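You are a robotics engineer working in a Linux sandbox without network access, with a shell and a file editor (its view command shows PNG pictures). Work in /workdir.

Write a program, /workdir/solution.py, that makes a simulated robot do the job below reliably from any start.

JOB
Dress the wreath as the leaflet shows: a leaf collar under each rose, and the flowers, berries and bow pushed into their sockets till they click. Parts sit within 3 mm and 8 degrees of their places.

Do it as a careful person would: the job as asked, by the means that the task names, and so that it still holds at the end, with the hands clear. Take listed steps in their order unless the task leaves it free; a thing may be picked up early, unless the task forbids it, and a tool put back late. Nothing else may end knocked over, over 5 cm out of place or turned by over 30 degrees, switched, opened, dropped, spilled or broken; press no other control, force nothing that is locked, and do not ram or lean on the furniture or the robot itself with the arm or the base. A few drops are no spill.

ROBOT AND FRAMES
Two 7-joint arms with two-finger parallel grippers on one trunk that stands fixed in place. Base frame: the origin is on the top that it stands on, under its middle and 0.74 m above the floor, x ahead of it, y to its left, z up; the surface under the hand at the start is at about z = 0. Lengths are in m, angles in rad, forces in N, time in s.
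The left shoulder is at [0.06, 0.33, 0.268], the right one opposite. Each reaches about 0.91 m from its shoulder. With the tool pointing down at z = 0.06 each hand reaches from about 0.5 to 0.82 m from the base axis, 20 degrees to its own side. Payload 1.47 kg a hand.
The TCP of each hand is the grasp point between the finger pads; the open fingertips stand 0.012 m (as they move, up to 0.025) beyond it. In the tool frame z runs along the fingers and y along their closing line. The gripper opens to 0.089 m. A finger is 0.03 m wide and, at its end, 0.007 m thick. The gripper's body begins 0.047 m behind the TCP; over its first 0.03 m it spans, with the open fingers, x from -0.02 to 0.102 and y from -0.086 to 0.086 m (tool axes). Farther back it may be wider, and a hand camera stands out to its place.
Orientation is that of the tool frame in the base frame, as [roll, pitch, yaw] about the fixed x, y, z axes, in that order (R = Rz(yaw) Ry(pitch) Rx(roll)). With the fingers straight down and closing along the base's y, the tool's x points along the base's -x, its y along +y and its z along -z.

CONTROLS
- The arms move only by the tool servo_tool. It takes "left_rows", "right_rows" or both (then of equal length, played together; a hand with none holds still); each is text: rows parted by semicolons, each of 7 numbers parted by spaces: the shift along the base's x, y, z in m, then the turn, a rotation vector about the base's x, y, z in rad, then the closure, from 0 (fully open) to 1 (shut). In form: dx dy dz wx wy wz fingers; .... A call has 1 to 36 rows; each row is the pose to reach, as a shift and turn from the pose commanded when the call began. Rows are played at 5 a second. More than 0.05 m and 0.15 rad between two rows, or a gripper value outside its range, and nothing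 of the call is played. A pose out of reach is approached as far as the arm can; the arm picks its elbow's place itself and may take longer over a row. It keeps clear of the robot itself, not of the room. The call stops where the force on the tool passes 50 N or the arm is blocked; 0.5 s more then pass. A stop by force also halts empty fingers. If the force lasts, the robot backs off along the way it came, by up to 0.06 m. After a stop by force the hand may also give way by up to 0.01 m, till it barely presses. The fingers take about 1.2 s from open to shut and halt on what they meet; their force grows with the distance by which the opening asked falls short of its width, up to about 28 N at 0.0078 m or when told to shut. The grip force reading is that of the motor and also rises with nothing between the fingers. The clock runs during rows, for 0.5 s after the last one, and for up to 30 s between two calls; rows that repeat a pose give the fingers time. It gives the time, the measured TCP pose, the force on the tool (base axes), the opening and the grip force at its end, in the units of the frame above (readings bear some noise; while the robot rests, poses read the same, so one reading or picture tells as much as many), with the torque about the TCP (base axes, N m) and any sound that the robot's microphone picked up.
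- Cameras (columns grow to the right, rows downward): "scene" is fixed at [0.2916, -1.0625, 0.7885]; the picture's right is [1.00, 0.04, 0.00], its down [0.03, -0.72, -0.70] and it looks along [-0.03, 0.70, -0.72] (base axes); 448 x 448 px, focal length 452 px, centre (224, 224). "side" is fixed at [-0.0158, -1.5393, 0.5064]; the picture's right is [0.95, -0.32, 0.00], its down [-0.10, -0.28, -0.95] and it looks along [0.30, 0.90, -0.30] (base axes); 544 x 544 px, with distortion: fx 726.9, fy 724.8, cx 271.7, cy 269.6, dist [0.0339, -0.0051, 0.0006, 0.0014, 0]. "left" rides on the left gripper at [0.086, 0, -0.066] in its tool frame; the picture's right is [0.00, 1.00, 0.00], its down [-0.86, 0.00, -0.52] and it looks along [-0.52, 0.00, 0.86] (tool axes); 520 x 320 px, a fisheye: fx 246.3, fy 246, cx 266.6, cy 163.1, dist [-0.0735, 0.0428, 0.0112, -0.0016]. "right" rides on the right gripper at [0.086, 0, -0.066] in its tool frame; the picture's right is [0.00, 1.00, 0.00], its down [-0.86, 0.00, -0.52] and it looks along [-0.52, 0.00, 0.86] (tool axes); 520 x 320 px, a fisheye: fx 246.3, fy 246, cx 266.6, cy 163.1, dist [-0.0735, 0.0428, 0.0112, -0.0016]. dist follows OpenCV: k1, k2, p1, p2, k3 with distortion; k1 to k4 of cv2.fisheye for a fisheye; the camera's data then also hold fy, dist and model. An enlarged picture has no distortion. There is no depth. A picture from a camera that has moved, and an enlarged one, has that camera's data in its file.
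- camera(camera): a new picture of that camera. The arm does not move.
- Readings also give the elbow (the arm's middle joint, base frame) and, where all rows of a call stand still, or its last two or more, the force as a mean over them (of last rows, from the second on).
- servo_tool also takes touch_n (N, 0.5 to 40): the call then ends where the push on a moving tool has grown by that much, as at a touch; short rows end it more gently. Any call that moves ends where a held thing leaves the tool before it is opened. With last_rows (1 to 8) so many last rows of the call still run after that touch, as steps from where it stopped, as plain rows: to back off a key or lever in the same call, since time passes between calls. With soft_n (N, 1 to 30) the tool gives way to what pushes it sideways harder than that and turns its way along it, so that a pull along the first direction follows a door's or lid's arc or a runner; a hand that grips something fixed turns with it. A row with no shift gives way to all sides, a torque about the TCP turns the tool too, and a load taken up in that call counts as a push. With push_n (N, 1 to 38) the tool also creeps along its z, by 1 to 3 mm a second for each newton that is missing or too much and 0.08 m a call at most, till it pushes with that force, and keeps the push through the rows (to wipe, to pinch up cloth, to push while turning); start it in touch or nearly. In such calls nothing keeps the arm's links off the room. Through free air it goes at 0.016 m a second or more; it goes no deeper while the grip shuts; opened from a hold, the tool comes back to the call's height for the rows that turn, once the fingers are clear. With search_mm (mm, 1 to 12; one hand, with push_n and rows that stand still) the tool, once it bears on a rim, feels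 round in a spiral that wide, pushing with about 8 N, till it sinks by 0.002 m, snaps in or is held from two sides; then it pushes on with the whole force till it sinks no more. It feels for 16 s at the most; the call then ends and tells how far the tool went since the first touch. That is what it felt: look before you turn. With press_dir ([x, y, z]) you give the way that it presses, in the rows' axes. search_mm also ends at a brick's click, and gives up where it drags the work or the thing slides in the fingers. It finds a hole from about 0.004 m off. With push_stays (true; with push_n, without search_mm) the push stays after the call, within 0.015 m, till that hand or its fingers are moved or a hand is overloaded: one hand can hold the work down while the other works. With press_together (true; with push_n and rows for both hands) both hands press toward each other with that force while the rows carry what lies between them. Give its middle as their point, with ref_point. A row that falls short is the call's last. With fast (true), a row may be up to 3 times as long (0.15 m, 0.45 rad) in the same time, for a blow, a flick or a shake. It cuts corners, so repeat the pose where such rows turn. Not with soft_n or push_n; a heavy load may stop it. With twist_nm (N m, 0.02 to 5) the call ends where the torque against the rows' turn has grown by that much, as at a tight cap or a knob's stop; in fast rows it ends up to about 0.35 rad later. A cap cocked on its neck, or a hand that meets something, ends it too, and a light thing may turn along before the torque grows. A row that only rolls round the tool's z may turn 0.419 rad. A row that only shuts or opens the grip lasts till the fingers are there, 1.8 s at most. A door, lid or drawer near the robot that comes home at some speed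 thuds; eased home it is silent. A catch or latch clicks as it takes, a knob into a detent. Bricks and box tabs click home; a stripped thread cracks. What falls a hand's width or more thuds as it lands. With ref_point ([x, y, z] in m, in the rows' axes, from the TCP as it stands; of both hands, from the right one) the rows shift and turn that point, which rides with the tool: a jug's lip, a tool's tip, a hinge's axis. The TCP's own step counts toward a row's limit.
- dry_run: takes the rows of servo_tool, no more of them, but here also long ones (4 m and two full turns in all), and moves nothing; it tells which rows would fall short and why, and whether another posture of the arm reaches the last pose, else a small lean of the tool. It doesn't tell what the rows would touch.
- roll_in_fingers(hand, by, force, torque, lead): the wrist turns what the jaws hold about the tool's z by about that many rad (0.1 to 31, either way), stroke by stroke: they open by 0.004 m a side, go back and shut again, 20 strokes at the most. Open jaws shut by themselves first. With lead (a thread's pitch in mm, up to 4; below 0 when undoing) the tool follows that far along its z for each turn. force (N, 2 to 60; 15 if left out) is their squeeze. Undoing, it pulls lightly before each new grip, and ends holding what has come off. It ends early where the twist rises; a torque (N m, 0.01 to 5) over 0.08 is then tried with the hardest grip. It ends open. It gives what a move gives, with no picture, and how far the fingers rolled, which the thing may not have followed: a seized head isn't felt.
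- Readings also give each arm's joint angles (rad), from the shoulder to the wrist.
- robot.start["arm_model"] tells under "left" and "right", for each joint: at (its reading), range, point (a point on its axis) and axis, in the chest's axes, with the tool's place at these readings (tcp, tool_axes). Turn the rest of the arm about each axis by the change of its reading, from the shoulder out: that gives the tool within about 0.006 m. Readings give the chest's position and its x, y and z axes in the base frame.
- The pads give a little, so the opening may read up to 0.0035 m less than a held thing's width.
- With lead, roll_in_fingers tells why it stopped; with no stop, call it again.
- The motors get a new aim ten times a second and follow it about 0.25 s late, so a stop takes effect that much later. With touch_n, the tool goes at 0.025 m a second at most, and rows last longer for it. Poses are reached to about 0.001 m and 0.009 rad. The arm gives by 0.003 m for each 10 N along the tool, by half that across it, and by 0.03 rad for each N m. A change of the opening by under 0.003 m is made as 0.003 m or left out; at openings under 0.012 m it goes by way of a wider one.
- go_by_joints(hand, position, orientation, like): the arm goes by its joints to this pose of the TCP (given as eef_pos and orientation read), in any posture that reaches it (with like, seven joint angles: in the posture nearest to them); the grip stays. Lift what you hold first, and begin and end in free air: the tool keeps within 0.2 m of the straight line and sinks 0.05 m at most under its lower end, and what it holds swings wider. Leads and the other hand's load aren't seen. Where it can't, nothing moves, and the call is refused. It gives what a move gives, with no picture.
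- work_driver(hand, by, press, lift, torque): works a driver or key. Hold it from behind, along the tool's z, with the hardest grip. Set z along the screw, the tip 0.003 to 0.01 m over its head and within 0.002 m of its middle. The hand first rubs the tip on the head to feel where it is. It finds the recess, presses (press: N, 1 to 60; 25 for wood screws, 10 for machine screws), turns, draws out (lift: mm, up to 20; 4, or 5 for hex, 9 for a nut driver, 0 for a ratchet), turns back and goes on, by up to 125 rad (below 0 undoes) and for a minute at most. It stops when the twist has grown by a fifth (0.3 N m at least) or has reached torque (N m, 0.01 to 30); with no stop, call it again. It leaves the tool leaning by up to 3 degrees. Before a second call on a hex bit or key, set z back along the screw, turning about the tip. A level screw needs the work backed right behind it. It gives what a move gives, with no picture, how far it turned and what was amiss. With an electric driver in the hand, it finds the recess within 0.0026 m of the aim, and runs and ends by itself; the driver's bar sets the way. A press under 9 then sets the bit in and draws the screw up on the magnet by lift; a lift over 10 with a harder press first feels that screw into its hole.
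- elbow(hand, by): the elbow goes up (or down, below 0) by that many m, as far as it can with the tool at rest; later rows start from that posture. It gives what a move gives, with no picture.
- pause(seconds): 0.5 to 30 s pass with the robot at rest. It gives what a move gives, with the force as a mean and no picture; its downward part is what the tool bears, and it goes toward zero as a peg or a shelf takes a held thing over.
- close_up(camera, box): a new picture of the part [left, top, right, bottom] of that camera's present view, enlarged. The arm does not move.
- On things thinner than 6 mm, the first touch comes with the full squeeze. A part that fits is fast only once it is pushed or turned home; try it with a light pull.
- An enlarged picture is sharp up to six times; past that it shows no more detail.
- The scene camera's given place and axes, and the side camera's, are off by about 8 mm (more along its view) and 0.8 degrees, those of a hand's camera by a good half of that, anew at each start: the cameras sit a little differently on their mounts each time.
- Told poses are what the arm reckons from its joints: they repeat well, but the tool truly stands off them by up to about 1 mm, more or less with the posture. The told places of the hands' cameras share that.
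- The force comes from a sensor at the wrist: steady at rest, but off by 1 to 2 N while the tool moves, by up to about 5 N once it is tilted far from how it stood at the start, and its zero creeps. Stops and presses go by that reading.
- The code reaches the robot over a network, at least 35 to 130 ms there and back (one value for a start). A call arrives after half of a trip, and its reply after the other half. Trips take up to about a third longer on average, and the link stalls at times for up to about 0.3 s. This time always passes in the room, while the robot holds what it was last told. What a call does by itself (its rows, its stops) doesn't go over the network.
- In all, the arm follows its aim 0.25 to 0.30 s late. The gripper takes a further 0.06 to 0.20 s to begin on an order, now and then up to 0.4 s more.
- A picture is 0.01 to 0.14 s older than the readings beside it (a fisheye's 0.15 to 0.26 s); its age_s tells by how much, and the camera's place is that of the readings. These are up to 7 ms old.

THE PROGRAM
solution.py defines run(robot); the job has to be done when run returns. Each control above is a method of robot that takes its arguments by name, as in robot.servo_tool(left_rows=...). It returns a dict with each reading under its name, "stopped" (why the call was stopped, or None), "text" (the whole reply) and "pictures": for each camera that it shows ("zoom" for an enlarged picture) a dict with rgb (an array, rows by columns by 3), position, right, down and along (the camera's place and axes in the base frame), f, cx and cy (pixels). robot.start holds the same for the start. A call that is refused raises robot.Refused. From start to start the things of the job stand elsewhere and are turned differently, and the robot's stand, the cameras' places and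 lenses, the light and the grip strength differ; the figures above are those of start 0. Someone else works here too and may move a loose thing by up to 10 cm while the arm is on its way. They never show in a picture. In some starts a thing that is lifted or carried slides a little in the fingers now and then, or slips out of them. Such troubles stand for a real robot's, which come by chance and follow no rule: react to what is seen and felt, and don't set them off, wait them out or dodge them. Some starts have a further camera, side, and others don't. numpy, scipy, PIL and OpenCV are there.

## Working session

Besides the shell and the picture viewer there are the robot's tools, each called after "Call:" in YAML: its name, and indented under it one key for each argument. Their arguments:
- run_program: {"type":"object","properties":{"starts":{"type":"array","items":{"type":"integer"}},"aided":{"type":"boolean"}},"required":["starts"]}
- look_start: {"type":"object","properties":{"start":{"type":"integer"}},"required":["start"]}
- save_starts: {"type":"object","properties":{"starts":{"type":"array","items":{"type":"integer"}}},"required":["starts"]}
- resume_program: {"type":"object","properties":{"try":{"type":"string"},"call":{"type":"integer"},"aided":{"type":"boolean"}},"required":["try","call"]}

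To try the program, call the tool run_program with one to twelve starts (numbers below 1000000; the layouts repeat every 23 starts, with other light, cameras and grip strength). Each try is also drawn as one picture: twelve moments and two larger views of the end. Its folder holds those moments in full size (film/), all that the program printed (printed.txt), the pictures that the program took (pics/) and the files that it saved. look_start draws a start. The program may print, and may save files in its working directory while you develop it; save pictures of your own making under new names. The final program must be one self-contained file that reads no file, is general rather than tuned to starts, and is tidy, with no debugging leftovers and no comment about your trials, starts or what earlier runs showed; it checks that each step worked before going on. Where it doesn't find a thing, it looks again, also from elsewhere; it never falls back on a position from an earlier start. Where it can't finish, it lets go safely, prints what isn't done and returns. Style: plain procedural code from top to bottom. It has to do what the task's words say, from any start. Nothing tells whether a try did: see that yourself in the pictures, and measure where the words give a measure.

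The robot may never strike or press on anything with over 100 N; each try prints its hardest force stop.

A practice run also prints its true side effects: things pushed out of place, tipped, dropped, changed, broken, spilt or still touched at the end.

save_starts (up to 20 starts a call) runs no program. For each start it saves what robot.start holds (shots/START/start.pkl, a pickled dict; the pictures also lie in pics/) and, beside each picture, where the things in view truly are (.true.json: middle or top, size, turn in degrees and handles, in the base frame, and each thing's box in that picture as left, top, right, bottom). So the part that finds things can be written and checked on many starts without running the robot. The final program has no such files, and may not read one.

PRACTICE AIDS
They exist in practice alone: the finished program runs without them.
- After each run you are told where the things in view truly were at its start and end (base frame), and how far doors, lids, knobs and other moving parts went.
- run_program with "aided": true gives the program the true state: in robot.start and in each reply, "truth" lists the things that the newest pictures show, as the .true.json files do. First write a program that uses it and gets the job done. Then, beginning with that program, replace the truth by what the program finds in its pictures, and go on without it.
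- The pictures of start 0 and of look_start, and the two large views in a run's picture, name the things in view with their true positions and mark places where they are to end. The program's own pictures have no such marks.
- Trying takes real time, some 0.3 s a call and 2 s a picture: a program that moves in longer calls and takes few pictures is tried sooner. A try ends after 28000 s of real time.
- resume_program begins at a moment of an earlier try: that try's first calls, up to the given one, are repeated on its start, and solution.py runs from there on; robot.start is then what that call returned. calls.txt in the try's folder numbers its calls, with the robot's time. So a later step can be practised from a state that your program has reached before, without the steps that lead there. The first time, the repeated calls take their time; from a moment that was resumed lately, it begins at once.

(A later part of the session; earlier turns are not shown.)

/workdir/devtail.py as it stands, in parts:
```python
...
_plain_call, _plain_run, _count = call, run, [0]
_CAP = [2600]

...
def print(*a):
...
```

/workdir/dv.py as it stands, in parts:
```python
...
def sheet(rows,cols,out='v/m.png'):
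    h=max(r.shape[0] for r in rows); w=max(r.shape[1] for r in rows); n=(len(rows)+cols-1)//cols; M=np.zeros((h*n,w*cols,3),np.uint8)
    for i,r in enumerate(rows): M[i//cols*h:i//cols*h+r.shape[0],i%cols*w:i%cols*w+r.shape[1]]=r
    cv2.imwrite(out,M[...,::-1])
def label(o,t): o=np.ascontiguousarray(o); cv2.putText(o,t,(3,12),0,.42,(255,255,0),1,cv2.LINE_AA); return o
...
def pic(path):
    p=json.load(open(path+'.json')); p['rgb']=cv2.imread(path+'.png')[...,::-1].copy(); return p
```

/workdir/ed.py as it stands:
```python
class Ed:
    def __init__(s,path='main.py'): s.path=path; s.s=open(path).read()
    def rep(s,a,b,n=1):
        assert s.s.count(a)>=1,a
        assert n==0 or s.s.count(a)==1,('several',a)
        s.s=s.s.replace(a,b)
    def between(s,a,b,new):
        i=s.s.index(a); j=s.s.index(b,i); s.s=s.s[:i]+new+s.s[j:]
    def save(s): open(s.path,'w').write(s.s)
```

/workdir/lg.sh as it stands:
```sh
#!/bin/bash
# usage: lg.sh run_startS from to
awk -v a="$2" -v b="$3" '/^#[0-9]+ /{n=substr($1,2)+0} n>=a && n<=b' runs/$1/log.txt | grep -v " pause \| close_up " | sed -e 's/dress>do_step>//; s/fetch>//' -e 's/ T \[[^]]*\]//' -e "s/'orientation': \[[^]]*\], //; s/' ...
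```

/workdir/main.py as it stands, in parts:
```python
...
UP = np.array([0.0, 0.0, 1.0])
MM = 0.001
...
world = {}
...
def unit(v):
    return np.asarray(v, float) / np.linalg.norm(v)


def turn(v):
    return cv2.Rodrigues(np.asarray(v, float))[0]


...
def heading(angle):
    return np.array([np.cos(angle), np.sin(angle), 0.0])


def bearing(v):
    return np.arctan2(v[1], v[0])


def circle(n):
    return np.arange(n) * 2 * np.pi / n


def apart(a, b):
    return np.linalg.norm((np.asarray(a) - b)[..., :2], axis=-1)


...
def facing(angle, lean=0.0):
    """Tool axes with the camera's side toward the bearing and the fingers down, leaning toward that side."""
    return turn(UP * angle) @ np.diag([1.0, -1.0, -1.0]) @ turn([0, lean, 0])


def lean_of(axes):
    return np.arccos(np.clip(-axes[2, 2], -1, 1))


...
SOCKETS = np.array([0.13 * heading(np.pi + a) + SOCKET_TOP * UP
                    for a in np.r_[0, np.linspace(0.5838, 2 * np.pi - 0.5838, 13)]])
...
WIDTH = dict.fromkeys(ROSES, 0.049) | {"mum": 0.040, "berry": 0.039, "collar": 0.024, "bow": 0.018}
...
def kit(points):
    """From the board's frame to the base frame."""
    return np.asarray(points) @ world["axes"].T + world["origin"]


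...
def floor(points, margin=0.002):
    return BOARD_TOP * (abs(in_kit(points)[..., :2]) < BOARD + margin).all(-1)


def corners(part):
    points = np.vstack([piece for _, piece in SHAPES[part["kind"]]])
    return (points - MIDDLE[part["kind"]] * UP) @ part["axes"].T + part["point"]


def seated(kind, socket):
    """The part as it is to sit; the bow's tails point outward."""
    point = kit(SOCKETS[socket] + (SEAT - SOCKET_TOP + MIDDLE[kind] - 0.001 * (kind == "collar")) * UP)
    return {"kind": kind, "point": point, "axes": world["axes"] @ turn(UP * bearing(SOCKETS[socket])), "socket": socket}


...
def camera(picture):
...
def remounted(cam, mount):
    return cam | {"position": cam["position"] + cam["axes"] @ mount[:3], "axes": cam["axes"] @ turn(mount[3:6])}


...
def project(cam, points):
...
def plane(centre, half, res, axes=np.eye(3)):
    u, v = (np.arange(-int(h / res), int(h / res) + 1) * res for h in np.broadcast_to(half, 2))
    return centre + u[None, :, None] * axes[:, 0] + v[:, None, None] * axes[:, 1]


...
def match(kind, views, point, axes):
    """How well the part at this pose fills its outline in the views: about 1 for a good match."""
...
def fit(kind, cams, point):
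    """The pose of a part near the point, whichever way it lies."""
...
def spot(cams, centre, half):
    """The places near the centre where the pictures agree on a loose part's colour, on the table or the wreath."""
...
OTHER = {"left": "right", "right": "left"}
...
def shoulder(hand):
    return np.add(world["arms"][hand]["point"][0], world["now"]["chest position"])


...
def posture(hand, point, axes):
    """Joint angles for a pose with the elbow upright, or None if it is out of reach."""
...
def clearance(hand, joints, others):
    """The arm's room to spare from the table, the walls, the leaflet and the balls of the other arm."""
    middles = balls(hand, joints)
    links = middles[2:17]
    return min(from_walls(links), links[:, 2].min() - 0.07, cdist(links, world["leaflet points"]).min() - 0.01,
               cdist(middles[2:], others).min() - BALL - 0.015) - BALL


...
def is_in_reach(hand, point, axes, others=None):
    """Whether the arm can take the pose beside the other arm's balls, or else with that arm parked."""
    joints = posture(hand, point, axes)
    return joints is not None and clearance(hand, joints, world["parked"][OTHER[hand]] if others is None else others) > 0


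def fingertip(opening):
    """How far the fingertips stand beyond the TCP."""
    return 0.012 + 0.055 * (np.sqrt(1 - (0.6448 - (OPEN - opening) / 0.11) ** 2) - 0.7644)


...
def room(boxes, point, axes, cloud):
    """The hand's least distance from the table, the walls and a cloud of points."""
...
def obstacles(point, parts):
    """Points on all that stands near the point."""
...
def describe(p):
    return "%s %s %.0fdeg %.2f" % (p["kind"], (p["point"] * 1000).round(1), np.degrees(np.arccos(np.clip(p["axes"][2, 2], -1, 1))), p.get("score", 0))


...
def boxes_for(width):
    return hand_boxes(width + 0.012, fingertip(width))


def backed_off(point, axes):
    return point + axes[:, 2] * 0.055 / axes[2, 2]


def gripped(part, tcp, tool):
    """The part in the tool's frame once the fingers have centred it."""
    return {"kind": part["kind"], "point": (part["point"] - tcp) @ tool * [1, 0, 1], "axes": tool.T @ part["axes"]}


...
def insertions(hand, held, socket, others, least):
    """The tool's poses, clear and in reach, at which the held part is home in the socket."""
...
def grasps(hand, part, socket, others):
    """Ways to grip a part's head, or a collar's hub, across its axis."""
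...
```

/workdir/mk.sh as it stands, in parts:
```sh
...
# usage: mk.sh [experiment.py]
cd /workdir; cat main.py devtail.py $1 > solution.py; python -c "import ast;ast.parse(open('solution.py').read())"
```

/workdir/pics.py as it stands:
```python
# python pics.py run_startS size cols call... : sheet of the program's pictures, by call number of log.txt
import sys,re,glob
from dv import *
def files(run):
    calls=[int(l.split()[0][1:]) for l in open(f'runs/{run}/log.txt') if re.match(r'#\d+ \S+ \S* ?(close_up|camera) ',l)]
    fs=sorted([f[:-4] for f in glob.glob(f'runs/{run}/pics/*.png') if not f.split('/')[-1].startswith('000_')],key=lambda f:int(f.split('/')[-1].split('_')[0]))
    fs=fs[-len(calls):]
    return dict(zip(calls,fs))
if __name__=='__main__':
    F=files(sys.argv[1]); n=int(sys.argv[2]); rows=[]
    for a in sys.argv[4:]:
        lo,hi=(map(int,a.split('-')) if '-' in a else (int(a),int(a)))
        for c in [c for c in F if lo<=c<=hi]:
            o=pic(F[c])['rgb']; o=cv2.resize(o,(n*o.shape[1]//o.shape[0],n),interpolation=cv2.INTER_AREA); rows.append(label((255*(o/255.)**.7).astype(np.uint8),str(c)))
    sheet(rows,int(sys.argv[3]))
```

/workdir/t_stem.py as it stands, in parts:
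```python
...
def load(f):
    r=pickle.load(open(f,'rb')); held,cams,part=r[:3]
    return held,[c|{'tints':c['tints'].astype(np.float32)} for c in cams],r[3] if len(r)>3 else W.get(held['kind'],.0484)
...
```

View /workdir/runs/039_start43/film.png

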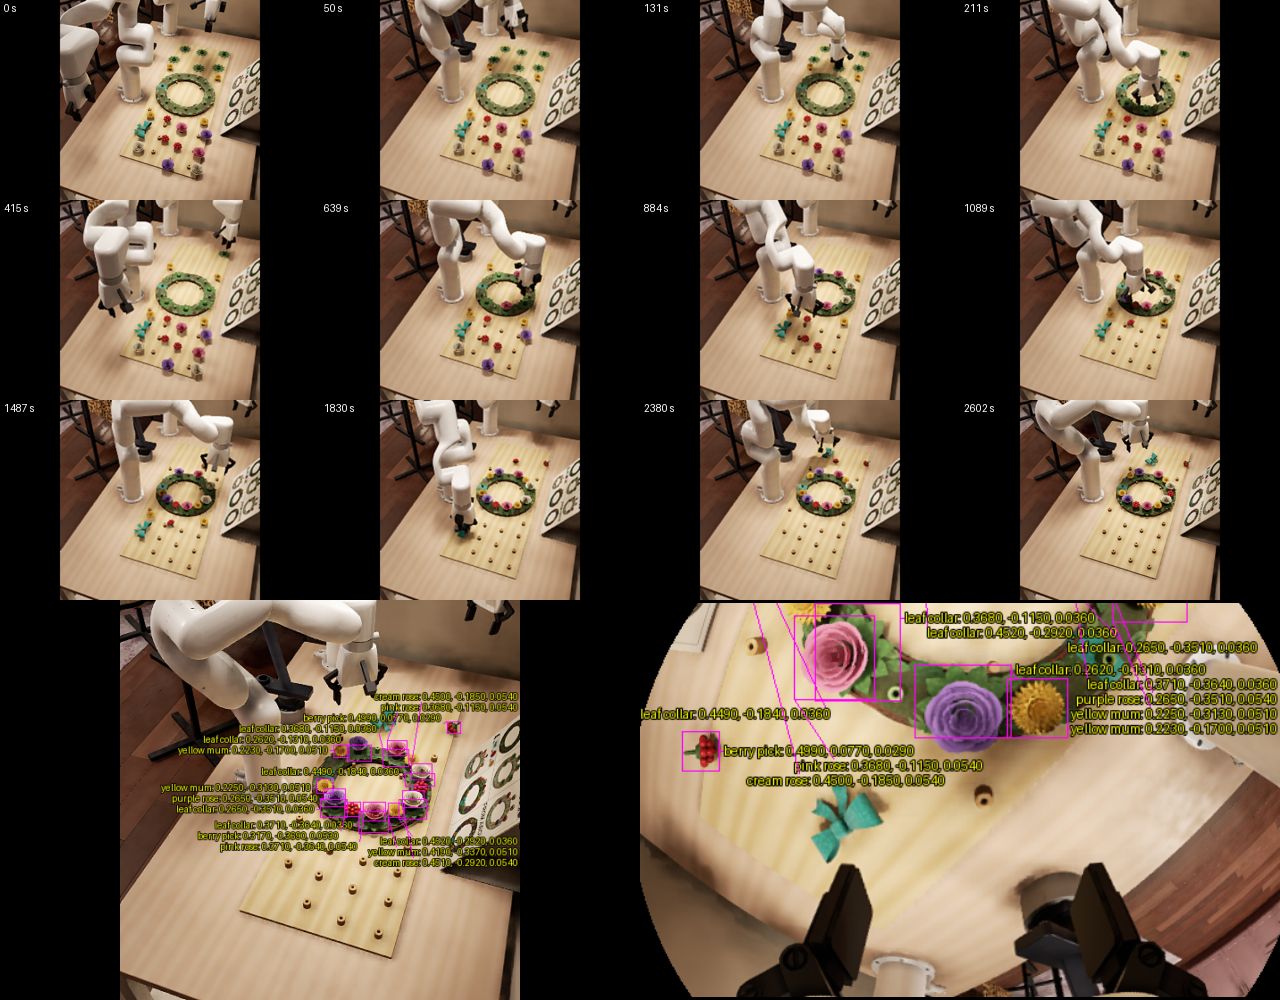

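```bash
cd /workdir && cat > t_serve.py <<'E'
import pickle, numpy as np, itertools, sys, glob
from main import *
import main
def why(hand,point,axes):
    j=posture(hand,point,axes)
    return 'limit' if j is None else 'clr%.0f'%(1000*clearance(hand,j,world['parked'][OTHER[hand]])) if clearance(hand,j,world['parked'][OTHER[hand]])<=0 else 'ok'
def table(ck,kind,socket):
    world.update(pickle.load(open(ck,'rb')))
    print(ck,world['origin'].round(4),np.degrees(bearing(world['axes'][:,0])).round(1),shoulder('right').round(4),[p['socket'] for p in world['done'] if p['kind']!='collar'])
    seat=seated(kind,socket); cloud=obstacles(seat['point'],[])
    spare = 0.015 * unit((kit(SOCKETS[socket]) - shoulder('right')) * [1, 1, 0])
    for spin in circle(2):
        for a in range(-50,51,10):
            askew=np.radians(a); tool=seat['axes']@facing(spin+np.pi/2,askew)
            p=seat['point']-(fingertip(WIDTH[kind])-(0.005-0.009*abs(np.sin(askew))))*tool[:,2]
            print(int(np.degrees(spin)),a,'room %.1f'%(1000*room(boxes_for(WIDTH[kind]),p,tool,cloud)),[why('right',q,tool) for q in (p,backed_off(p,tool),p+spare,p-spare)])
if __name__=='__main__': table(sys.argv[1],sys.argv[2],int(sys.argv[3]))
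E
ls runs/039_start43/ck_12*; python t_serve.py runs/039_start43/ck_1233.pkl bow 0; for s in 39 40 41 42 44 45 46 47 49; do grep -B12 "bow in socket" runs/039_start$s/out.txt | grep -E "grasp|socket 0 lean|measured" | tr '\n' ' ' | cut -c1-220; echo; done
```

```text
runs/039_start43/ck_1200.pkl
runs/039_start43/ck_1233.pkl
runs/039_start43/ck_1266.pkl
runs/039_start43/ck_1296.pkl
runs/039_start43/ck_1233.pkl [ 0.3307 -0.2394  0.0004] -0.2 [ 0.0601 -0.33    0.2679] [4, 10, 6, 2, 8, 12, 3, 1, 5, 9, 13]
0 -50 room 3.8 ['limit', 'ok', 'limit', 'limit']
0 -40 room 13.3 ['limit', 'limit', 'limit', 'limit']
0 -30 room 15.4 ['limit', 'limit', 'limit', 'limit']
0 -20 room 15.6 ['limit', 'limit', 'limit', 'limit']
0 -10 room 15.2 ['limit', 'limit', 'limit', 'limit']
0 0 room 14.2 ['limit', 'limit', 'limit', 'limit']
0 10 room 15.2 ['limit', 'ok', 'limit', 'limit']
0 20 room 15.6 ['ok', 'ok', 'ok', 'limit']
0 30 room 15.4 ['ok', 'ok', 'ok', 'ok']
0 40 room 14.8 ['ok', 'ok', 'ok', 'ok']
0 50 room 11.3 ['ok', 'ok', 'ok', 'ok']
180 -50 room 5.1 ['ok', 'ok', 'ok', 'ok']
180 -40 room 14.5 ['ok', 'ok', 'ok', 'ok']
180 -30 room 15.4 ['ok', 'ok', 'ok', 'ok']
180 -20 room 15.6 ['ok', 'ok', 'ok', 'limit']
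180 -10 room 15.2 ['limit', 'ok', 'limit', 'limit']
180 0 room 14.2 ['limit', 'limit', 'limit', 'limit']
180 10 room 15.2 ['limit', 'limit', 'limit', 'limit']
180 20 room 15.6 ['limit', 'limit', 'limit', 'limit']
180 30 room 15.4 ['limit', 'limit', 'limit', 'limit']
180 40 room 13.3 ['limit', 'limit', 'limit', 'limit']
180 50 room 11.3 ['limit', 'ok', 'limit', 'limit']
#955    grasp lean 36 askew 30 room 13.9 #981    measured bow moved [-0.9  0.5  0.2] turned [-1.  0.  5.] contrast [0.83 0.81 0.56] aside [-1.25 -0.5 ] #985    socket 0 lean 30 

#932    grasp lean 30 askew 20 room 14.7 #956    measured bow moved [-0.3 -0.2  0.6] turned [-0. -0. -6.] contrast [0.82 0.85 0.69] aside [0.5  0.75] #961    socket 0 lean 20 

#1184    grasp lean 54 askew 30 room 5.2 #1213    measured bow moved [-2.   0.7  4.9] turned [ 1. -2.  1.] contrast [0.86 0.84 0.59] aside [-0.25 -0.25] #1217    socket 0 lean 32 

#1216    grasp lean 37 askew 30 room 12.0 #1241    measured bow moved [-0.9  0.4 -0.7] turned [-2.  4.  2.] contrast [0.74 0.67 0.51] aside [ 0.25 -0.75] #1246    socket 0 lean 26 

#1004    grasp lean 51 askew 30 room 7.7 #1033    measured bow moved [ 1.4 -0.2  1.3] turned [-1. -1. -1.] contrast [0.86 0.47 0.83] aside [0.5 1. ] #1037    socket 0 lean 29 

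#927    grasp lean 38 askew 30 room 14.1 #952    measured bow moved [ 0.8 -0.2  0.8] turned [-1.  1. -1.] contrast [0.84 0.41 0.79] aside [0.25 1.  ] #956    socket 0 lean 31 

#1137    grasp lean 36 askew 30 room 13.9 #1162    measured bow moved [ 1.1 -0.   0.4] turned [-1. -2. -1.] contrast [0.8  0.49 0.74] aside [-0.25 -0.25] #1166    socket 0 lean 28 

#980    grasp lean 14 askew 10 room 21.5 #1004    measured bow moved [-0.3  0.1  0.3] turned [ 0.  1. -4.] contrast [0.83 0.82 0.65] aside [0. 0.] #1009    socket 0 lean 9 

#1018    grasp lean 38 askew 30 room 14.2 #1042    measured bow moved [ 1.4 -0.2  0.9] turned [-1. -0. -2.] contrast [0.69 0.4  0.79] aside [-0.5  0. ] #1046    socket 0 lean 30 
```

```bash
cd /workdir && cat > t_38.py <<'E'
import pickle, numpy as np, itertools, sys, time
from main import *
import main
world.update(pickle.load(open('runs/'+sys.argv[1],'rb')))
print([describe(p) for p in world['parts']])
part=max([p for p in world['parts'] if p['kind']==sys.argv[2]],key=lambda p:p['score'])
print(describe(part), part['axes'].round(2))
others=[p for p in world['parts'] if p is not part]
hand='right'
opts=grasps(hand,part,int(sys.argv[3]),others); cloud=obstacles(part['point'],others); b=boxes_for(WIDTH[part['kind']])
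for c,point,axes in sorted(opts,key=lambda o:o[0])[:12]:
    ok=is_in_reach(hand,point,axes),is_in_reach(hand,backed_off(point,axes),axes)
    print(round(c,2),'room',round(1000*room(b,point,axes,cloud),1),'askew %.0f'%np.degrees(lean_of(part["axes"].T @ axes)),'lean %.0f toward %.0f'%(np.degrees(lean_of(axes)),np.degrees(bearing(axes[:,2]))),'cam %.0f'%np.degrees(bearing(axes[:,0])),ok)
E
python t_38.py 039_start43/ck_1358.pkl bow 0 2>&1 || ls runs/039_start43/ck_13*; python t_38.py 039_start43/ck_1167.pkl bow 0; ./lg.sh 039_start43 1178 1186 | cut -c1-220
```

```text
Traceback (most recent call last):
  File "/workdir/t_38.py", line 4, in <module>
    world.update(pickle.load(open('runs/'+sys.argv[1],'rb')))
                             ~~~~^^^^^^^^^^^^^^^^^^^^^^^^^^
FileNotFoundError: [Errno 2] No such file or directory: 'runs/039_start43/ck_1358.pkl'
runs/039_start43/ck_1329.pkl
runs/039_start43/ck_1348.pkl
runs/039_start43/ck_1362.pkl
runs/039_start43/ck_138.pkl
runs/039_start43/ck_1394.pkl
['bow [ 216.3 -550.1   43.3] 2deg 1.37', 'berry [486.7  72.6  34. ] 0deg 0.65', 'berry [331.5  30.6  29.4] 0deg 1.00']
bow [ 216.3 -550.1   43.3] 2deg 1.37 [[-1.    0.01 -0.03]
 [-0.01 -1.   -0.02]
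 [-0.03 -0.02  1.  ]]
0.79 room 13.5 askew 30 lean 29 toward -86 cam -90 (False, False)
0.79 room 13.5 askew 30 lean 29 toward -86 cam 90 (False, False)
1.14 room 12.3 askew 40 lean 39 toward -87 cam -91 (False, False)
1.14 room 7.9 askew 40 lean 39 toward -87 cam 89 (False, False)
1.49 room 11.0 askew 50 lean 49 toward -88 cam -91 (False, False)
1.49 room -3.0 askew 50 lean 49 toward -88 cam 89 (False, False)
2.04 room 13.3 askew 0 lean 2 toward 40 cam -89 (np.True_, np.True_)
2.04 room 13.3 askew 0 lean 2 toward 40 cam 91 (np.True_, np.True_)
2.13 room 14.2 askew 10 lean 9 toward -79 cam -90 (False, np.True_)
2.13 room 14.2 askew 10 lean 9 toward -79 cam 90 (False, np.True_)
2.16 room 14.3 askew 10 lean 11 toward 82 cam -89 (np.True_, np.True_)
2.16 room 14.3 askew 10 lean 11 toward 82 cam 91 (np.True_, np.True_)
  >>>    look right ['bow [ 217.2 -549.9   42.3] 0deg 1.54']
#1179 1823.1 dress>pick>travel>go go_by_joints {'right', [0.217, -0.55, 0.117], 'like': [-0.95, -0.542, 0.0, 2.88, 0.0, 0.803, -2.521]}
    right pos [0.2169, -0.5494, 0.1172] rpy [3.138, -0.004, 1.569] F [0.2, -1.8, -1.1] w 0.0889 q [-0.925, -0.543, -0.031, 2.882, -0.016, 0.803, -2.51]
#1180 1823.1 dress>pick>travel dry_run {'right': '2 rows, last 0 0 -0.05500 0 0 0 0'}
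  >>>    grasp lean 0 askew 0 room 12.5
#1181 1825.2 dress>pick>grip>shift servo_tool {'right': '2 rows, last 0 0 0 0 0 0 0.66216'}
    right pos [0.2171, -0.5495, 0.1174] rpy [3.138, -0.002, 1.567] F [0.2, -2.1, -1.3] w 0.0299 q [-0.925, -0.543, -0.03, 2.882, -0.016, 0.803, -2.508]
  >>>    check 1.73 [-0.5 -0.2  0. ]
#1184 1829.5 dress>pick servo_tool {'right': '12 rows, last 0 0 -0.05500 0 0 0 0.66216', 'touch_n': 4}
    right pos [0.2171, -0.5495, 0.0617] rpy [3.138, -0.004, 1.567] F [0.6, -2.2, -0.8] w 0.0299 q [-0.911, -0.344, -0.049, 2.941, -0.024, 0.545, -2.503]
  >>>    reached [-0.1  0.4 -0.5]
#1185 1830.9 dress>pick>grip>shift servo_tool {'right': '2 rows, last 0 0 0 0 0 0 1.00000'}
    right pos [0.2171, -0.5495, 0.0617] rpy [3.14, -0.004, 1.567] F [-0.2, -2.4, -0.5] w 0.0132 q [-0.911, -0.344, -0.047, 2.941, -0.026, 0.546, -2.501]
  >>>    width 0.0132 [-0.2, -2.4, -0.5]
#1186 1832.3 dress>pick>lift>shift servo_tool {'right': '4 rows, last 0 0 0.03000 0 0 0 1.00000'}
    right pos [0.2167, -0.5491, 0.0924] rpy [3.138, -0.004, 1.567] F [0.5, -2.0, -1.3] w 0.0132 q [-0.906, -0.466, -0.052, 2.915, -0.031, 0.693, -2.498]
```

```bash
cd /workdir && python t_38.py 039_start43/ck_1362.pkl bow 0; sed -n '/^def lay_down/,/^# ---/p' main.py
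```

```text
['bow [227.4 111.7  38.9] 24deg 1.51', 'berry [318.6  36.5  26. ] 49deg 0.90', 'berry [486.7  72.6  34. ] 0deg 0.65']
bow [227.4 111.7  38.9] 24deg 1.51 [[-0.92  0.06 -0.4 ]
 [-0.06 -1.   -0.01]
 [-0.4   0.01  0.92]]
1.22 room -4.9 askew 30 lean 38 toward -53 cam -100 (False, False)
1.22 room -2.6 askew 30 lean 38 toward -53 cam 80 (np.False_, np.False_)
1.53 room -15.0 askew 40 lean 46 toward -62 cam -106 (False, False)
1.53 room -12.2 askew 40 lean 46 toward -62 cam 74 (np.False_, np.False_)
1.85 room -15.2 askew 50 lean 55 toward -68 cam -113 (False, False)
1.85 room -15.2 askew 50 lean 55 toward -68 cam 67 (np.False_, False)
2.49 room 16.3 askew 0 lean 24 toward 2 cam -87 (np.True_, np.True_)
2.49 room 16.3 askew 0 lean 24 toward 2 cam 93 (np.True_, np.True_)
2.53 room 15.8 askew 10 lean 25 toward 26 cam -83 (np.True_, np.True_)
2.53 room 15.8 askew 10 lean 25 toward 26 cam 97 (np.True_, np.True_)
2.54 room 15.4 askew 10 lean 26 toward -22 cam -91 (np.True_, np.True_)
2.54 room 15.4 askew 10 lean 26 toward -22 cam 89 (np.True_, np.True_)
def lay_down(hand):
    """Puts the held part on a free place of the board, as nearly upright as the hand can lean."""
    held, stands = world["held"][hand], []
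    boxes = boxes_for(WIDTH[held["kind"]])
    for lean, sideways in itertools.product(np.arange(-1.1, 1.11, 0.1), (0, 0.15, -0.15, 0.4, -0.4, 0.7, -0.7)):
        tool = facing(0, lean) @ turn([sideways, 0, 0])
        part_low, hand_low = (corners(held) @ tool[2]).min(), box_corners(boxes, 0, tool)[..., 2].min()
        low = min(part_low, hand_low - 0.004)
        cost = np.arccos(np.clip(tool[2] @ held["axes"][:, 2], -1, 1)) + 40 * (part_low - low) + 0.1 * abs(sideways)
        if lean_of(tool) < MOST_LEAN + 0.01 and part_low - low < 0.025:
            stands += [(cost, low, turn(UP * spin) @ tool) for spin in circle(24)]
    places = kit(plane(np.array([0, 0.29, BOARD_TOP]), (0.1, 0.06), 0.02).reshape(-1, 3))
    taken = [part["point"] for part in world["parts"]] + [world["origin"]]
    for _ in range(4):
        space = np.min([apart(places, point) for point in taken], 0)
        place = places[np.argmax(np.minimum(space, 0.12) - 0.05 * apart(places, kit([0, 0.27, 0])))]
        taken.append(place)
        options = [(cost, place - tool @ held["point"] * [1, 1, 0] - low * UP, tool) for cost, low, tool in stands]
        for point, tool in itertools.islice(choices(hand, options, boxes, obstacles(place, world["parts"]), 0.002), 40):
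            if travel(hand, point + 0.03 * UP, tool, [(point, tool), (backed_off(point, tool), tool)]):
                follow(hand, point - 0.003 * UP, tool, step=0.003, touch_n=3)
                print("   laid down, lean %.0f, tilt %.0f, height %.1f" % (np.degrees(lean_of(tool)), np.degrees(np.arccos(np.clip(tool[2] @ held["axes"][:, 2], -1, 1))), 1000 * (pose(hand)[0] - point)[2]))
                if holds(hand) and pose(hand)[0][2] < point[2] + 0.015:
                    let_go(hand, WIDTH[held["kind"]])
                    world["parts"].append({"kind": held["kind"], "point": place + 0.02 * UP, "axes": np.eye(3), "score": 1})
            if not holds(hand):
                return
            if world["now"]["stopped"]:
                break


# ---------------------------------------------------------------- fitting a part to the wreath
```

```bash
cd /workdir && python su.py 039_start39 039_start40 039_start41 039_start42 039_start44 039_start45 039_start46 039_start47 039_start49 | cut -c1-230; grep -c "!!!" runs/039_*/out.txt; grep -h refused runs/039_*/out.txt | cut -c1-120 | head -20
```

```text
== 039_start39
#96 collar [484 52 12 ] 0deg 0.79 0 | Lri G 0/0/5.4 socket 4 lean 0 p4:15.1 p4:16.4 p4:0.1 collar in socket 4 at 202 s
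#132 collar [145 28 12 ] 0deg 0.71 0 | Lri G 11/0/7.5 socket 6 lean 0 p4:14.8 p4:15.1 p4:14.9 p4:-1.0 collar in socket 6 at 264 s
#173 collar [328 151 12 ] 0deg 0.81 0 | Lle Lri G 1/0/5.3 socket 8 lean 0 p4:14.8 p4:15.3 p4:15.5 p4:-0.4 collar in socket 8 at 341 s
== 039_start40
#861 bow [ 203 -629 36] 35deg 0.92 0 | Lri G 57/50/6.3 reached [-0.6 -2. 1.2] M[-1.7 -0.5 -0.4][ 2 7 -4]c0.51 laid down, lean 40, tilt 3, -0.3
== 039_start41
#96 collar [324 99 12 ] 0deg 0.81 0 | Lri G 0/0/6.1 socket 4 lean 0 p4:14.7 p4:15.7 p4:-0.7 collar in socket 4 at 199 s
#671 berry [ 314 -542 36 ] 1deg 0.87 0 | Lri G 0/0/13.5 lost the berry [ 0.41 -0.452 0.133] Lri
#755 mum [333 22 36] 5deg 1.04 0 | Lri G 14/20/12.6 lost the mum [0.407 0.145 0.138] Lri
#795 mum [470 -69 38 ] 12deg 1.07 0 | Lri G 13/20/14.5 M[-0.3 -0.1 -0.8][-0 -7 0]c0.55 laid down, lean 11, tilt 1, -0.7
#923 mum [ 499 -467 36 ] 2deg 1.08 0 | Lri G 8/0/11.3 lost the mum [0.407 0.146 0.138] Lri
#964 mum [357 61 23] 142deg 1.19 0 | Lri G 24/120/6.8 laid down, lean 63, tilt 57, -3.0
#1036 mum [ 230 -665 36] 3deg 1.13 0 | Lri G 2/10/16.3 lost the mum [0.407 0.145 0.139] Lri
#1080 mum [425 120 28] 94deg 0.85 0 | Lri G 59/30/7.6 M[-0.1 0.2 2. ][ 1 2 -0]c0.59 laid down, lean 29, tilt 3, -0.8
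== 039_start42
#64 collar [465 16 12 ] 0deg 0.79 0 | Lri G 11/11/4.6 no grip 0.0
#228 collar [320 226 12 ] 0deg 0.72 0 | Lle Lri G 1/11/5.1 lost the collar [0.32 0.23 0.069] Lri
#371 pink [ 377 -451 34 ] 0deg 0.85 0 | Lri G 2/0/10.3 lost the pink [0.409 0.145 0.143] Lri
#425 pink [369 179 18] 180deg 0.98 0 | Lri G 30/150/1.8 laid down, lean 63, tilt 87, -2.3
#458 pink [331 30 28] 0deg 1.00 0 | Lri G 32/50/9.0 M[-1.3 -0.2 1.1][-0 -3 -0]c0.70 laid down, lean 52, tilt 1, -2.7
#991 mum [ 470 -411 37] 3deg 1.12 0 | Lri G 1/0/16.5 M[-0.1 -0.1 -1.2][-0 0 -0]c0.46 socket 5 lean 1 p4:15.4 p4:18.2 p4:17.7 p4:4.2 p11:3.0! mum in socket 5 at 1564 s
#1079 bow [ 144 -597 34] 37deg 1.40 0 | Lri G 7/30/22.6 laid down, lean 29, tilt 1, -0.1
#1114 bow [331 30 28] 0deg 1.00 0 | Lri G 38/30/11.9 M[ 2.6 -0. 2.4][-0 -2 -2]c0.48 lost the bow [ 0.204 -0.223 0.162] socket 0 lean 27 Lri
#1169 bow [ 240 -241 25] 163deg 1.40 0 | Lri G 44/130/7.8 laid down, lean 63, tilt 67, 3.1
== 039_start44
#127 collar [155 45 12 ] 0deg 0.73 0 | Lri G 3/11/8.2 socket 6 lean 11 p4:14.2 p4:14.6 p4:15.3 p4:-0.8 collar in socket 6 at 258 s
#588 berry [ 361 -582 36] 0deg 0.80 0 | Lri G 1/0/13.3 lost the berry [0.409 0.144 0.138] Lri SURVEY
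#787 berry [374 -69 25 ] 136deg 0.95 0 | Lri G 14/120/6.8 laid down, lean 63, tilt 57, 1.0
== 039_start45
#877 bow [ 216 -550 43] 1deg 1.64 0 | Lri G 1/0/13.8 laid down, lean 0, tilt 0, -0.3
== 039_start46
#129 collar [505 34 12 ] 0deg 0.75 0 | Lri G 5/11/7.4 socket 6 lean 11 p4:14.6 p4:15.2 p4:15.0 p4:-0.2 collar in socket 6 at 258 s
#233 collar [146 172 12 ] 0deg 0.74 0 | Lri G 0/11/6.6 socket 8 lean 11 p4:14.7 p4:15.4 p4:14.9 p4:0.2 collar in socket 8 at 435 s
#549 purple [ 538 -484 34 ] 0deg 0.61 0 | Lri G 31/150/3.2 laid down, lean 63, tilt 87, -2.5
#586 purple [329 30 29] 0deg 1.00 0 | Lri G 33/50/7.6 M[ 0.2 -0.5 1.2][-1 3 1]c0.70 laid down, lean 40, tilt 13, -0.7
#804 mum [191 -70 34 ] 0deg 0.88 0 | Lri G 15/20/14.9 lost the mum [0.406 0.147 0.138] Lri
#843 mum [470 -69 38 ] 9deg 0.92 0 | Lri G 17/20/14.3 M[ 0.7 -0. -0.2][-1 1 -0]c0.51 socket 1 lean 19 p4:13.4 p4:14.6 p4:11.3 p10:0.6 p11:-0.7! mum in socket 1 at 1357 s
#889 mum [427 96 23] 144deg 1.33 0 | Lri G 15/130/6.5 laid down, lean 63, tilt 67, 2.1
#965 mum [ 469 -409 37 ] 6deg 1.09 0 | Lri G 2/0/17.4 M[-0.5 0.2 -0.3][-1 2 -0]c0.52 socket 9 lean 3 p4:18.1 p4:18.1 p4:18.2 p4:18.0 p4:18.0 p4:18.1 p4:14.4 M[-2. -0. 2.9][ 1 -3 0]c0.66 socket 9 lean 1 p4:0.7 p11:-0.7! mum in sock
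#1035 mum [ 206 -452 34 ] 0deg 0.90 0 | Lri G 11/10/8.5 M[ 0.4 -0.6 0.2][ 4 -2 1]c0.52 lost the mum [ 0.331 -0.025 0.148] socket 13 lean 13 Lri
== 039_start47
#96 collar [268 91 12 ] 0deg 0.81 0 | Lri G 0/0/5.5 socket 4 lean 0 p4:14.8 p4:15.8 p4:15.3 p4:-0.3 collar in socket 4 at 206 s
#135 collar [538 97 12 ] 0deg 0.80 0 | Lri G 0/0/5.4 no grip 0.0
#225 collar [538 96 18] 0deg 1.25 1 | Lri
#881 mum [ 358 -405 36] 5deg 1.13 0 | Lri G 2/0/15.3 M[-0.5 0. 0.2][ 1 -2 0]c0.62 socket 13 lean 2 p4:14.2 p4:14.8 p4:14.0 p4:0.5 p11:0.5 p17:-0.6! mum in socket 13 at 1399 s
#930 bow [ 205 -414 34 ] 0deg 0.73 0 | Lri G 26/50/14.5 laid down, lean 52, tilt 2, 0.5
== 039_start49
#162 collar [330 152 12 ] 0deg 0.81 0 | Lle G 0/0/5.9 socket 12 lean 0 p4:14.0 p4:14.8 p4:-0.3 collar in socket 12 at 324 s
#433 cream [ 400 -532 31] 48deg 0.82 0 | Lri G 37/10/9.3
#609 berry [ 323 -475 25] 132deg 1.14 0 | Lri G 36/100/1.8 laid down, lean 63, tilt 37, -0.8
#685 berry [ 241 -556 25] 134deg 1.18 0 | Lri G 35/100/6.9 laid down, lean 63, tilt 37, -0.9
#968 bow [ 176 -536 36] 32deg 1.18 0 | Lri G 26/10/13.8 laid down, lean 11, tilt 2, 0.3
runs/039_start39/out.txt:0
runs/039_start40/out.txt:0
runs/039_start41/out.txt:0
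runs/039_start42/out.txt:0
runs/039_start43/out.txt:0
runs/039_start44/out.txt:0
runs/039_start45/out.txt:0
runs/039_start46/out.txt:0
runs/039_start47/out.txt:0
runs/039_start49/out.txt:0
```

```bash
cd /workdir && cat > t_serve2.py <<'E'
import pickle, numpy as np, sys
from main import *
for ck,kind,sockets in (('039_start43/ck_727','mum',(1,13,5,9)),('039_start43/ck_727','berry',(3,7,11)),('039_start43/ck_727','purple',(2,12))):
    world.update(pickle.load(open('runs/%s.pkl'%ck,'rb')))
    for socket in sockets:
        keep=world['done']; world['done']=[p for p in keep if not(p['socket']==socket and p['kind']!='collar')]
        row=[]
        for a in range(-50,51,10):
            part={'kind':kind,'point':np.zeros(3),'axes':np.eye(3)}; tool=facing(0,np.radians(a))
            held=gripped(part,-(fingertip(WIDTH[kind])-.01)*tool[:,2],tool)
            ins=list(insertions('right',held,socket,[],0.003)); u=unit((kit(SOCKETS[socket])-shoulder('right'))*[1,1,0])
            m=max([s for s in (0,15,25,35,50) if any(is_in_reach('right',p+s*MM*u,t) and is_in_reach('right',p-s*MM*u,t) for p,t in ins)],default=-1)
            row.append(m)
        print(kind,socket,dict(zip(range(-50,51,10),row))); world['done']=keep
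E
python t_serve2.py; ls runs/039_start43/ck_14* runs/039_start43/ck_15*; cat t_look.py
```

```text
mum 1 {-50: -1, -40: 0, -30: 25, -20: 15, -10: -1, 0: -1, 10: -1, 20: 15, 30: 50, 40: 50, 50: 50}
mum 13 {-50: -1, -40: -1, -30: 50, -20: 50, -10: 35, 0: -1, 10: 35, 20: 50, 30: -1, 40: -1, 50: -1}
mum 5 {-50: -1, -40: -1, -30: 50, -20: 50, -10: 50, 0: 50, 10: 50, 20: 50, 30: 50, 40: 50, 50: -1}
mum 9 {-50: -1, -40: -1, -30: 50, -20: 50, -10: 50, 0: 50, 10: 50, 20: 50, 30: 50, 40: 50, 50: -1}
berry 3 {-50: -1, -40: -1, -30: 50, -20: 50, -10: 50, 0: 15, 10: 50, 20: 50, 30: -1, 40: -1, 50: -1}
berry 7 {-50: -1, -40: -1, -30: 50, -20: 50, -10: 50, 0: 50, 10: 50, 20: 50, 30: 50, 40: 50, 50: -1}
berry 11 {-50: -1, -40: -1, -30: 50, -20: 50, -10: 50, 0: 50, 10: 50, 20: 50, 30: 50, 40: 50, 50: -1}
purple 2 {-50: 50, -40: 50, -30: 50, -20: 50, -10: 15, 0: -1, 10: 15, 20: 50, 30: 50, 40: 50, 50: 15}
purple 12 {-50: 50, -40: 50, -30: 50, -20: 50, -10: 50, 0: 50, 10: 50, 20: 50, 30: 50, 40: 50, 50: 50}
runs/039_start43/ck_1424.pkl
runs/039_start43/ck_1449.pkl
runs/039_start43/ck_1463.pkl
runs/039_start43/ck_1487.pkl
runs/039_start43/ck_1527.pkl
runs/039_start43/ck_1550.pkl
runs/039_start43/ck_1573.pkl
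# python t_look.py run_startS lookcall kind x y z : evidence pictures
from pics import *
import main as M, pickle
def load(run,call):
    cks=sorted(int(f.split('_')[-1][:-4]) for f in glob.glob(f'runs/{run}/ck_*.pkl')); ck=max(c for c in cks if c<call)
    M.world['moss']={0:.11,1:.11,2:.15,3:.14,4:.12,10:.09,15:.07}.get(int(run.split('start')[1]),.12); M.world.update(pickle.load(open(f'runs/{run}/ck_{ck}.pkl','rb')))
    F=files(run); cams=[]; hands={int(l.split()[0][1:]):('left' if "'left'" in l else 'right') for l in open(f'runs/{run}/log.txt') if re.match(r'#\d+ \S+ \S* ?(close_up|camera) ',l)}
    for c in [c for c in F if ck<c<=call]:
        p=pic(F[c]); h=hands[c]; cam=M.remounted(M.camera(p),M.world['mount'][h]); cam['position']=cam['position']-M.world['offset'][h]; cam['rgb']=p['rgb']; cams.append(cam)
    return cams
def show(cams,kind,point,part=None,n=200):
    rows=[]
    for cam in cams:
        v=M.view(cam,kind,point,.0005); half={"bow": 0.07, "collar": 0.055}.get(kind, 0.047)
        uv=M.project(cam,M.plane(point,half,.0005,v['axes'])).astype(np.float32); o=cv2.remap(cam['rgb'],uv[...,0],uv[...,1],cv2.INTER_LINEAR); o=(255*(o/255.)**.7).astype(np.uint8)
        e=np.dstack([np.clip(v['head']/.0005**2,0,1)*255,np.clip(v['stem']/.0005**2/3,0,1)*255,np.clip(-v['head']/.0005**2,0,1)*160]).astype(np.uint8)
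        if part:
            for name,P in M.SHAPES[kind]:
                q=M.project(v,(P-M.MIDDLE[kind]*M.UP)@part['axes'].T+part['point']); cv2.polylines(e,[cv2.convexHull(np.rint(q*16).astype(np.int32))],True,(255,255,255),1,cv2.LINE_AA,4)
        rows+= [cv2.resize(o,(n,n)),cv2.resize(e,(n,n))]
    return rows
if __name__=='__main__':
    rows=[]
    for a in sys.argv[1:]:
        run,call,kind,x,y,z=a.split(':'); cams=load(run,int(call)); p=np.array([x,y,z],float)/1000
        part=M.fit(kind,cams,p); print(M.describe(part)); rows+=show(cams,kind,p,part)
    sheet(rows,6)
```

```bash
cd /workdir && cat > t_serve3.py <<'E'
import pickle, numpy as np, sys
from main import *
for ck in ('039_start43/ck_1233','039_start47/ck_68','039_start40/ck_68'):
  import glob
  f=glob.glob('runs/%s.pkl'%ck) or sorted(glob.glob('runs/%s/ck_*.pkl'%ck.split('/')[0]),key=lambda f:int(f.split('_')[-1][:-4]))
  world.update(pickle.load(open(f[0],'rb'))); print(f[0],world['origin'].round(3))
  for hand,kind,socket,angles in (('right','bow',0,(-40,-30,-20,-10,10,20,30,40)),('right','collar',2,(-11.5,0,11.5)),('left','collar',12,(-11.5,0,11.5)),('left','collar',10,(-11.5,0,11.5)),('left','collar',8,(-11.5,0,11.5))):
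        keep=world['done']; world['done']=[p for p in keep if kind!='collar']
        row=[]
        for a in angles:
            part={'kind':kind,'point':np.zeros(3),'axes':np.eye(3)}; tool=facing(np.pi/2,np.radians(a))
            held=gripped(part,-(fingertip(WIDTH[kind])-.001)*tool[:,2],tool)
            ins=list(insertions(hand,held,socket,[],0.003)); u=unit((kit(SOCKETS[socket])-shoulder(hand))*[1,1,0])
            m=max([s for s in (0,15,20,25,35,50) if any(is_in_reach(hand,p+s*MM*u,t) and is_in_reach(hand,p-s*MM*u,t) for p,t in ins)],default=-1)
            row.append(m)
        print(hand,kind,socket,dict(zip(angles,row))); world['done']=keep
E
python t_serve3.py; python t_look.py 039_start43:1476:bow:243:110:34 039_start43:1545:bow:243:110:34; grep -E "look" runs/039_start43/out.txt | tail -7 | cut -c1-200
```

```text
runs/039_start43/ck_1233.pkl [ 0.331 -0.239  0.   ]
right bow 0 {-40: -1, -30: -1, -20: -1, -10: -1, 10: -1, 20: 0, 30: 50, 40: 50}
right collar 2 {-11.5: 25, 0: -1, 11.5: 20}
left collar 12 {-11.5: 50, 0: 50, 11.5: 50}
left collar 10 {-11.5: 50, 0: 50, 11.5: 50}
left collar 8 {-11.5: 50, 0: 50, 11.5: 50}
runs/039_start47/ck_67.pkl [ 0.38  -0.189 -0.   ]
right bow 0 {-40: -1, -30: -1, -20: -1, -10: -1, 10: 35, 20: 50, 30: 50, 40: 50}
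right collar 2 {-11.5: 50, 0: 15, 11.5: 50}
left collar 12 {-11.5: 50, 0: 50, 11.5: 50}
left collar 10 {-11.5: 50, 0: 50, 11.5: 50}
left collar 8 {-11.5: 50, 0: 50, 11.5: 50}
runs/039_start40/ck_66.pkl [ 0.38 -0.24  0.  ]
right bow 0 {-40: -1, -30: -1, -20: -1, -10: -1, 10: 0, 20: 35, 30: 50, 40: 50}
right collar 2 {-11.5: 50, 0: 15, 11.5: 50}
left collar 12 {-11.5: 50, 0: 50, 11.5: 50}
left collar 10 {-11.5: 50, 0: 50, 11.5: 50}
left collar 8 {-11.5: 50, 0: 35, 11.5: 50}
bow [244.6 110.3  14.5] 177deg 1.81
bow [242.5 110.4  14.4] 178deg 1.79
#1434    look right ['berry [318.1  36.4  26.8] 50deg 0.81', 'bow [216.4 110.7  38.2] 24deg 1.39']
#1459    look right ['berry [318.6  37.   25.9] 49deg 0.94', 'bow [244.3 110.   34.7] 1deg 1.00']
#1473    look right ['berry [318.3  37.   26. ] 47deg 0.94', 'bow [245.3 110.   34.2] 2deg 0.97']
#1496    look right ['berry [319.2  36.7  25.8] 50deg 0.98', 'bow [242.7 110.6  14.8] 177deg 1.75']
#1537    look right ['bow [242.6 110.   34.2] 2deg 1.01']
#1560    look right ['bow [243.3 112.   37. ] 3deg 0.95']
#1583    look right ['bow [241.5 110.6  14.5] 177deg 1.76']
```

```bash
cd /workdir && cat > t_up.py <<'E'
from t_look import *
import time
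for run,call in (('039_start43',1459),('039_start43',1473),('039_start43',1537),('039_start43',1560)):
    cams=load(run,call); out=[]
    t=time.time()
    sp=[p for p in M.spot(cams,np.array([.243,.11,.03]),.12) if p['kind']=='bow']
    for p in sp: out.append((p['point'].round(3).tolist(),M.describe(M.fit('bow',cams,p['point']))))
    print(call,out,round(time.time()-t,1))
E
python t_up.py
cat > e1.py <<'E'
from ed import Ed
e=Ed()
e.rep('''    starts = [lean @ turn(UP * spin) for lean in leans for spin in spins]
    fits = [(match(kind, views, point, axes), point, axes) for axes in starts]
''','''    fits = []
    for lean, spin in itertools.product(leans, spins):
        axes = lean @ turn(UP * spin)
        gap = corners({"kind": kind, "point": point, "axes": axes})[:, 2].min() - floor(point)
        fits.append(max(((match(kind, views, p, axes), p, axes) for p in (point, point - gap * UP)), key=lambda f: f[0]))
''')
e.rep('''    spare = 0.015 * unit((kit(SOCKETS[socket]) - shoulder(hand)) * [1, 1, 0])
''','''    spare = (0.015 if held["kind"] == "collar" else 0.025) * unit((kit(SOCKETS[socket]) - shoulder(hand)) * [1, 1, 0])
''')
e.rep('''    """Puts the held part on a free place of the board, as nearly upright as the hand can lean."""
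    held, stands = world["held"][hand], []
    boxes = boxes_for(WIDTH[held["kind"]])
''','''    """Puts the held part on a free place of the board, as nearly upright as the hand can lean.

    The place and the turn differ from time to time, so that a grip which was barred need not be barred again.
    """
    held, stands, way = world["held"][hand], [], next(world["ways"])
    boxes = boxes_for(WIDTH[held["kind"]])
''')
e.rep('''            stands += [(cost, low, turn(UP * spin) @ tool) for spin in circle(24)]''','''            stands += [(cost - 0.04 * np.cos(spin - way), low, turn(UP * spin) @ tool) for spin in circle(24)]''')
e.rep('''0.05 * apart(places, kit([0, 0.27, 0])))]''','''0.1 * apart(places, kit([0, 0.28, 0] + 0.03 * heading(way))))]''')
e.rep('''held=dict.fromkeys(hands), fallen=None)''','''held=dict.fromkeys(hands), fallen=None,
                 ways=itertools.count(0.0, 2.4))''')
e.save()
E
python e1.py; python t_up.py
```

```text
1459 [([0.254, 0.101, 0.034], 'bow [244.4 109.   35.1] 0deg 0.98')] 1.9
1473 [([0.255, 0.11, 0.034], 'bow [245.3 110.4  34. ] 2deg 0.97')] 2.1
1537 [([0.254, 0.108, 0.034], 'bow [242.7 110.4  36.1] 1deg 1.00')] 2.2
1560 [([0.246, 0.122, 0.034], 'bow [243.1 112.   36.1] 3deg 0.97')] 2.3
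1459 [([0.254, 0.101, 0.034], 'bow [244.8 110.5  14.5] 177deg 1.81')] 2.6
1473 [([0.255, 0.11, 0.034], 'bow [244.8 110.2  14.2] 178deg 1.81')] 2.6
1537 [([0.254, 0.108, 0.034], 'bow [242.6 110.8  14.7] 177deg 1.79')] 2.8
1560 [([0.246, 0.122, 0.034], 'bow [242.1 110.7  14.5] 177deg 1.76')] 2.7
```

```bash
cd /workdir && cat > e1.py <<'E'
from ed import Ed
e=Ed()
e.rep('''    held, stands, way = world["held"][hand], [], next(world["ways"])
''','''    world["lay-downs"] += 1
    held, stands, way = world["held"][hand], [], 2.4 * world["lay-downs"]
''')
e.rep(''', fallen=None,
                 ways=itertools.count(0.0, 2.4))''',''', fallen=None, laid=0)''')
e.rep('world["lay-downs"]','world["laid"]',0)
e.save()
e=Ed('devtail.py')
e.rep('_CAP = [2600]','_CAP = [4200]\nworld["laid"] = 0')
e.save()
E
python e1.py; cat > t_reg.py <<'E'
from t_look import *
import old_main6 as O
O.world=M.world
for run in sys.argv[1:]:
    for l in open(f'runs/{run}/out.txt'):
        m=re.match(r'#(\d+) +look \w+ (.*)',l)
        if not m: continue
        call=int(m.group(1)); parts=eval(m.group(2))
        if not parts: continue
        try: cams=load(run,call)
        except Exception as e: print('skip',call,e); continue
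        pts=np.array([[float(v) for v in re.search(r'\[(.*)\]',p).group(1).split()] for p in parts])/1000
        for p in M.spot(cams,pts[0],.06):
            a,b=O.fit(p['kind'],cams,p['point']),M.fit(p['kind'],cams,p['point'])
            ang=np.degrees(np.arccos(np.clip(a['axes'][:,2]@b['axes'][:,2],-1,1)))
            flag='DIFF' if ang>12 or np.linalg.norm(a['point']-b['point'])>.003 else 'same'
            print(flag,run,call,M.describe(a),'|',M.describe(b),flush=True)
E
export OMP_NUM_THREADS=1; (timeout 560 python t_reg.py 039_start41 039_start46 039_start49 039_start39 > r1.txt 2>&1 &) ; timeout 560 python t_reg.py 039_start42 039_start44 039_start47 039_start40 > r2.txt 2>&1; sleep 5; cat r1.txt r2.txt | grep -c same; cat r1.txt r2.txt | grep -v same | cut -c1-170
```

```text
214
DIFF 039_start42 1181 bow [ 241.4 -238.5   35.8] 21deg 1.14 | bow [ 240.4 -241.4   25.9] 162deg 1.36
```

```bash
cd /workdir; cat > t_leaf.py <<'E'
from pics import *
import main as M, pickle
rows=[]; seen={}
for d in sorted(glob.glob('runs/0[23][49]_start*')):
    s=int(d.split('start')[1])
    if os.path.exists(d+'/out.txt') and len(glob.glob(d+'/ck_*'))>20: seen[s%23]=d.split('/')[1]
print(sorted(seen))
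for lay in sorted(seen):
    run=seen[lay]; F=files(run)
    ck=min(int(f.split('_')[-1][:-4]) for f in glob.glob(f'runs/{run}/ck_*.pkl')); M.world.update(pickle.load(open(f'runs/{run}/ck_{ck}.pkl','rb')))
    foot,axes=M.world['leaflet']; mid=foot+.135*axes[:,0]+.068*axes[:,1]; best=None
    hands={int(l.split()[0][1:]):('left' if "'left'" in l else 'right') for l in open(f'runs/{run}/log.txt') if re.match(r'#\d+ \S+ \S* ?(close_up|camera) ',l)}
    for c in [c for c in F if c<460]:
        js=json.load(open(F[c]+'.json')); 
        p=dict(js); p['rgb']=np.zeros((8,8,3),np.uint8); h=hands[c]
        cam=M.remounted(M.camera(p),M.world['mount'][h]); cam['position']=cam['position']-M.world['offset'][h]
        g=M.plane(mid,.055,.055,axes).reshape(-1,3); uv=M.project(cam,g); size=np.array([js['cx'],js['cy']])*2
        if (uv>0).all() and (uv<size).all() and (((g-cam['position'])@cam['axes'])[:,2]>0).all():
            a=cv2.contourArea(cv2.convexHull(uv.astype(np.float32)))
            if h=='right' and (best is None or a>best[0]) and (uv[:,1]<size[1]*.6).all(): best=(a,c,cam)
    a,c,cam=best; uv=M.project(cam,M.plane(mid,.056,.0006,axes)[::-1]).astype(np.float32)
    o=cv2.remap(pic(F[c])['rgb'],uv[...,0],uv[...,1],cv2.INTER_LINEAR); rows.append(label((255*(o/255.)**.7).astype(np.uint8),str(lay)))
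sheet(rows,6)
E
sed -i '1a import os, json' t_leaf.py; python t_leaf.py
```

```text
[0, 1, 2, 3, 4, 5, 6, 7, 8, 9, 10, 11, 12, 13, 14, 15, 16, 17, 18, 19, 20, 21, 22]
```

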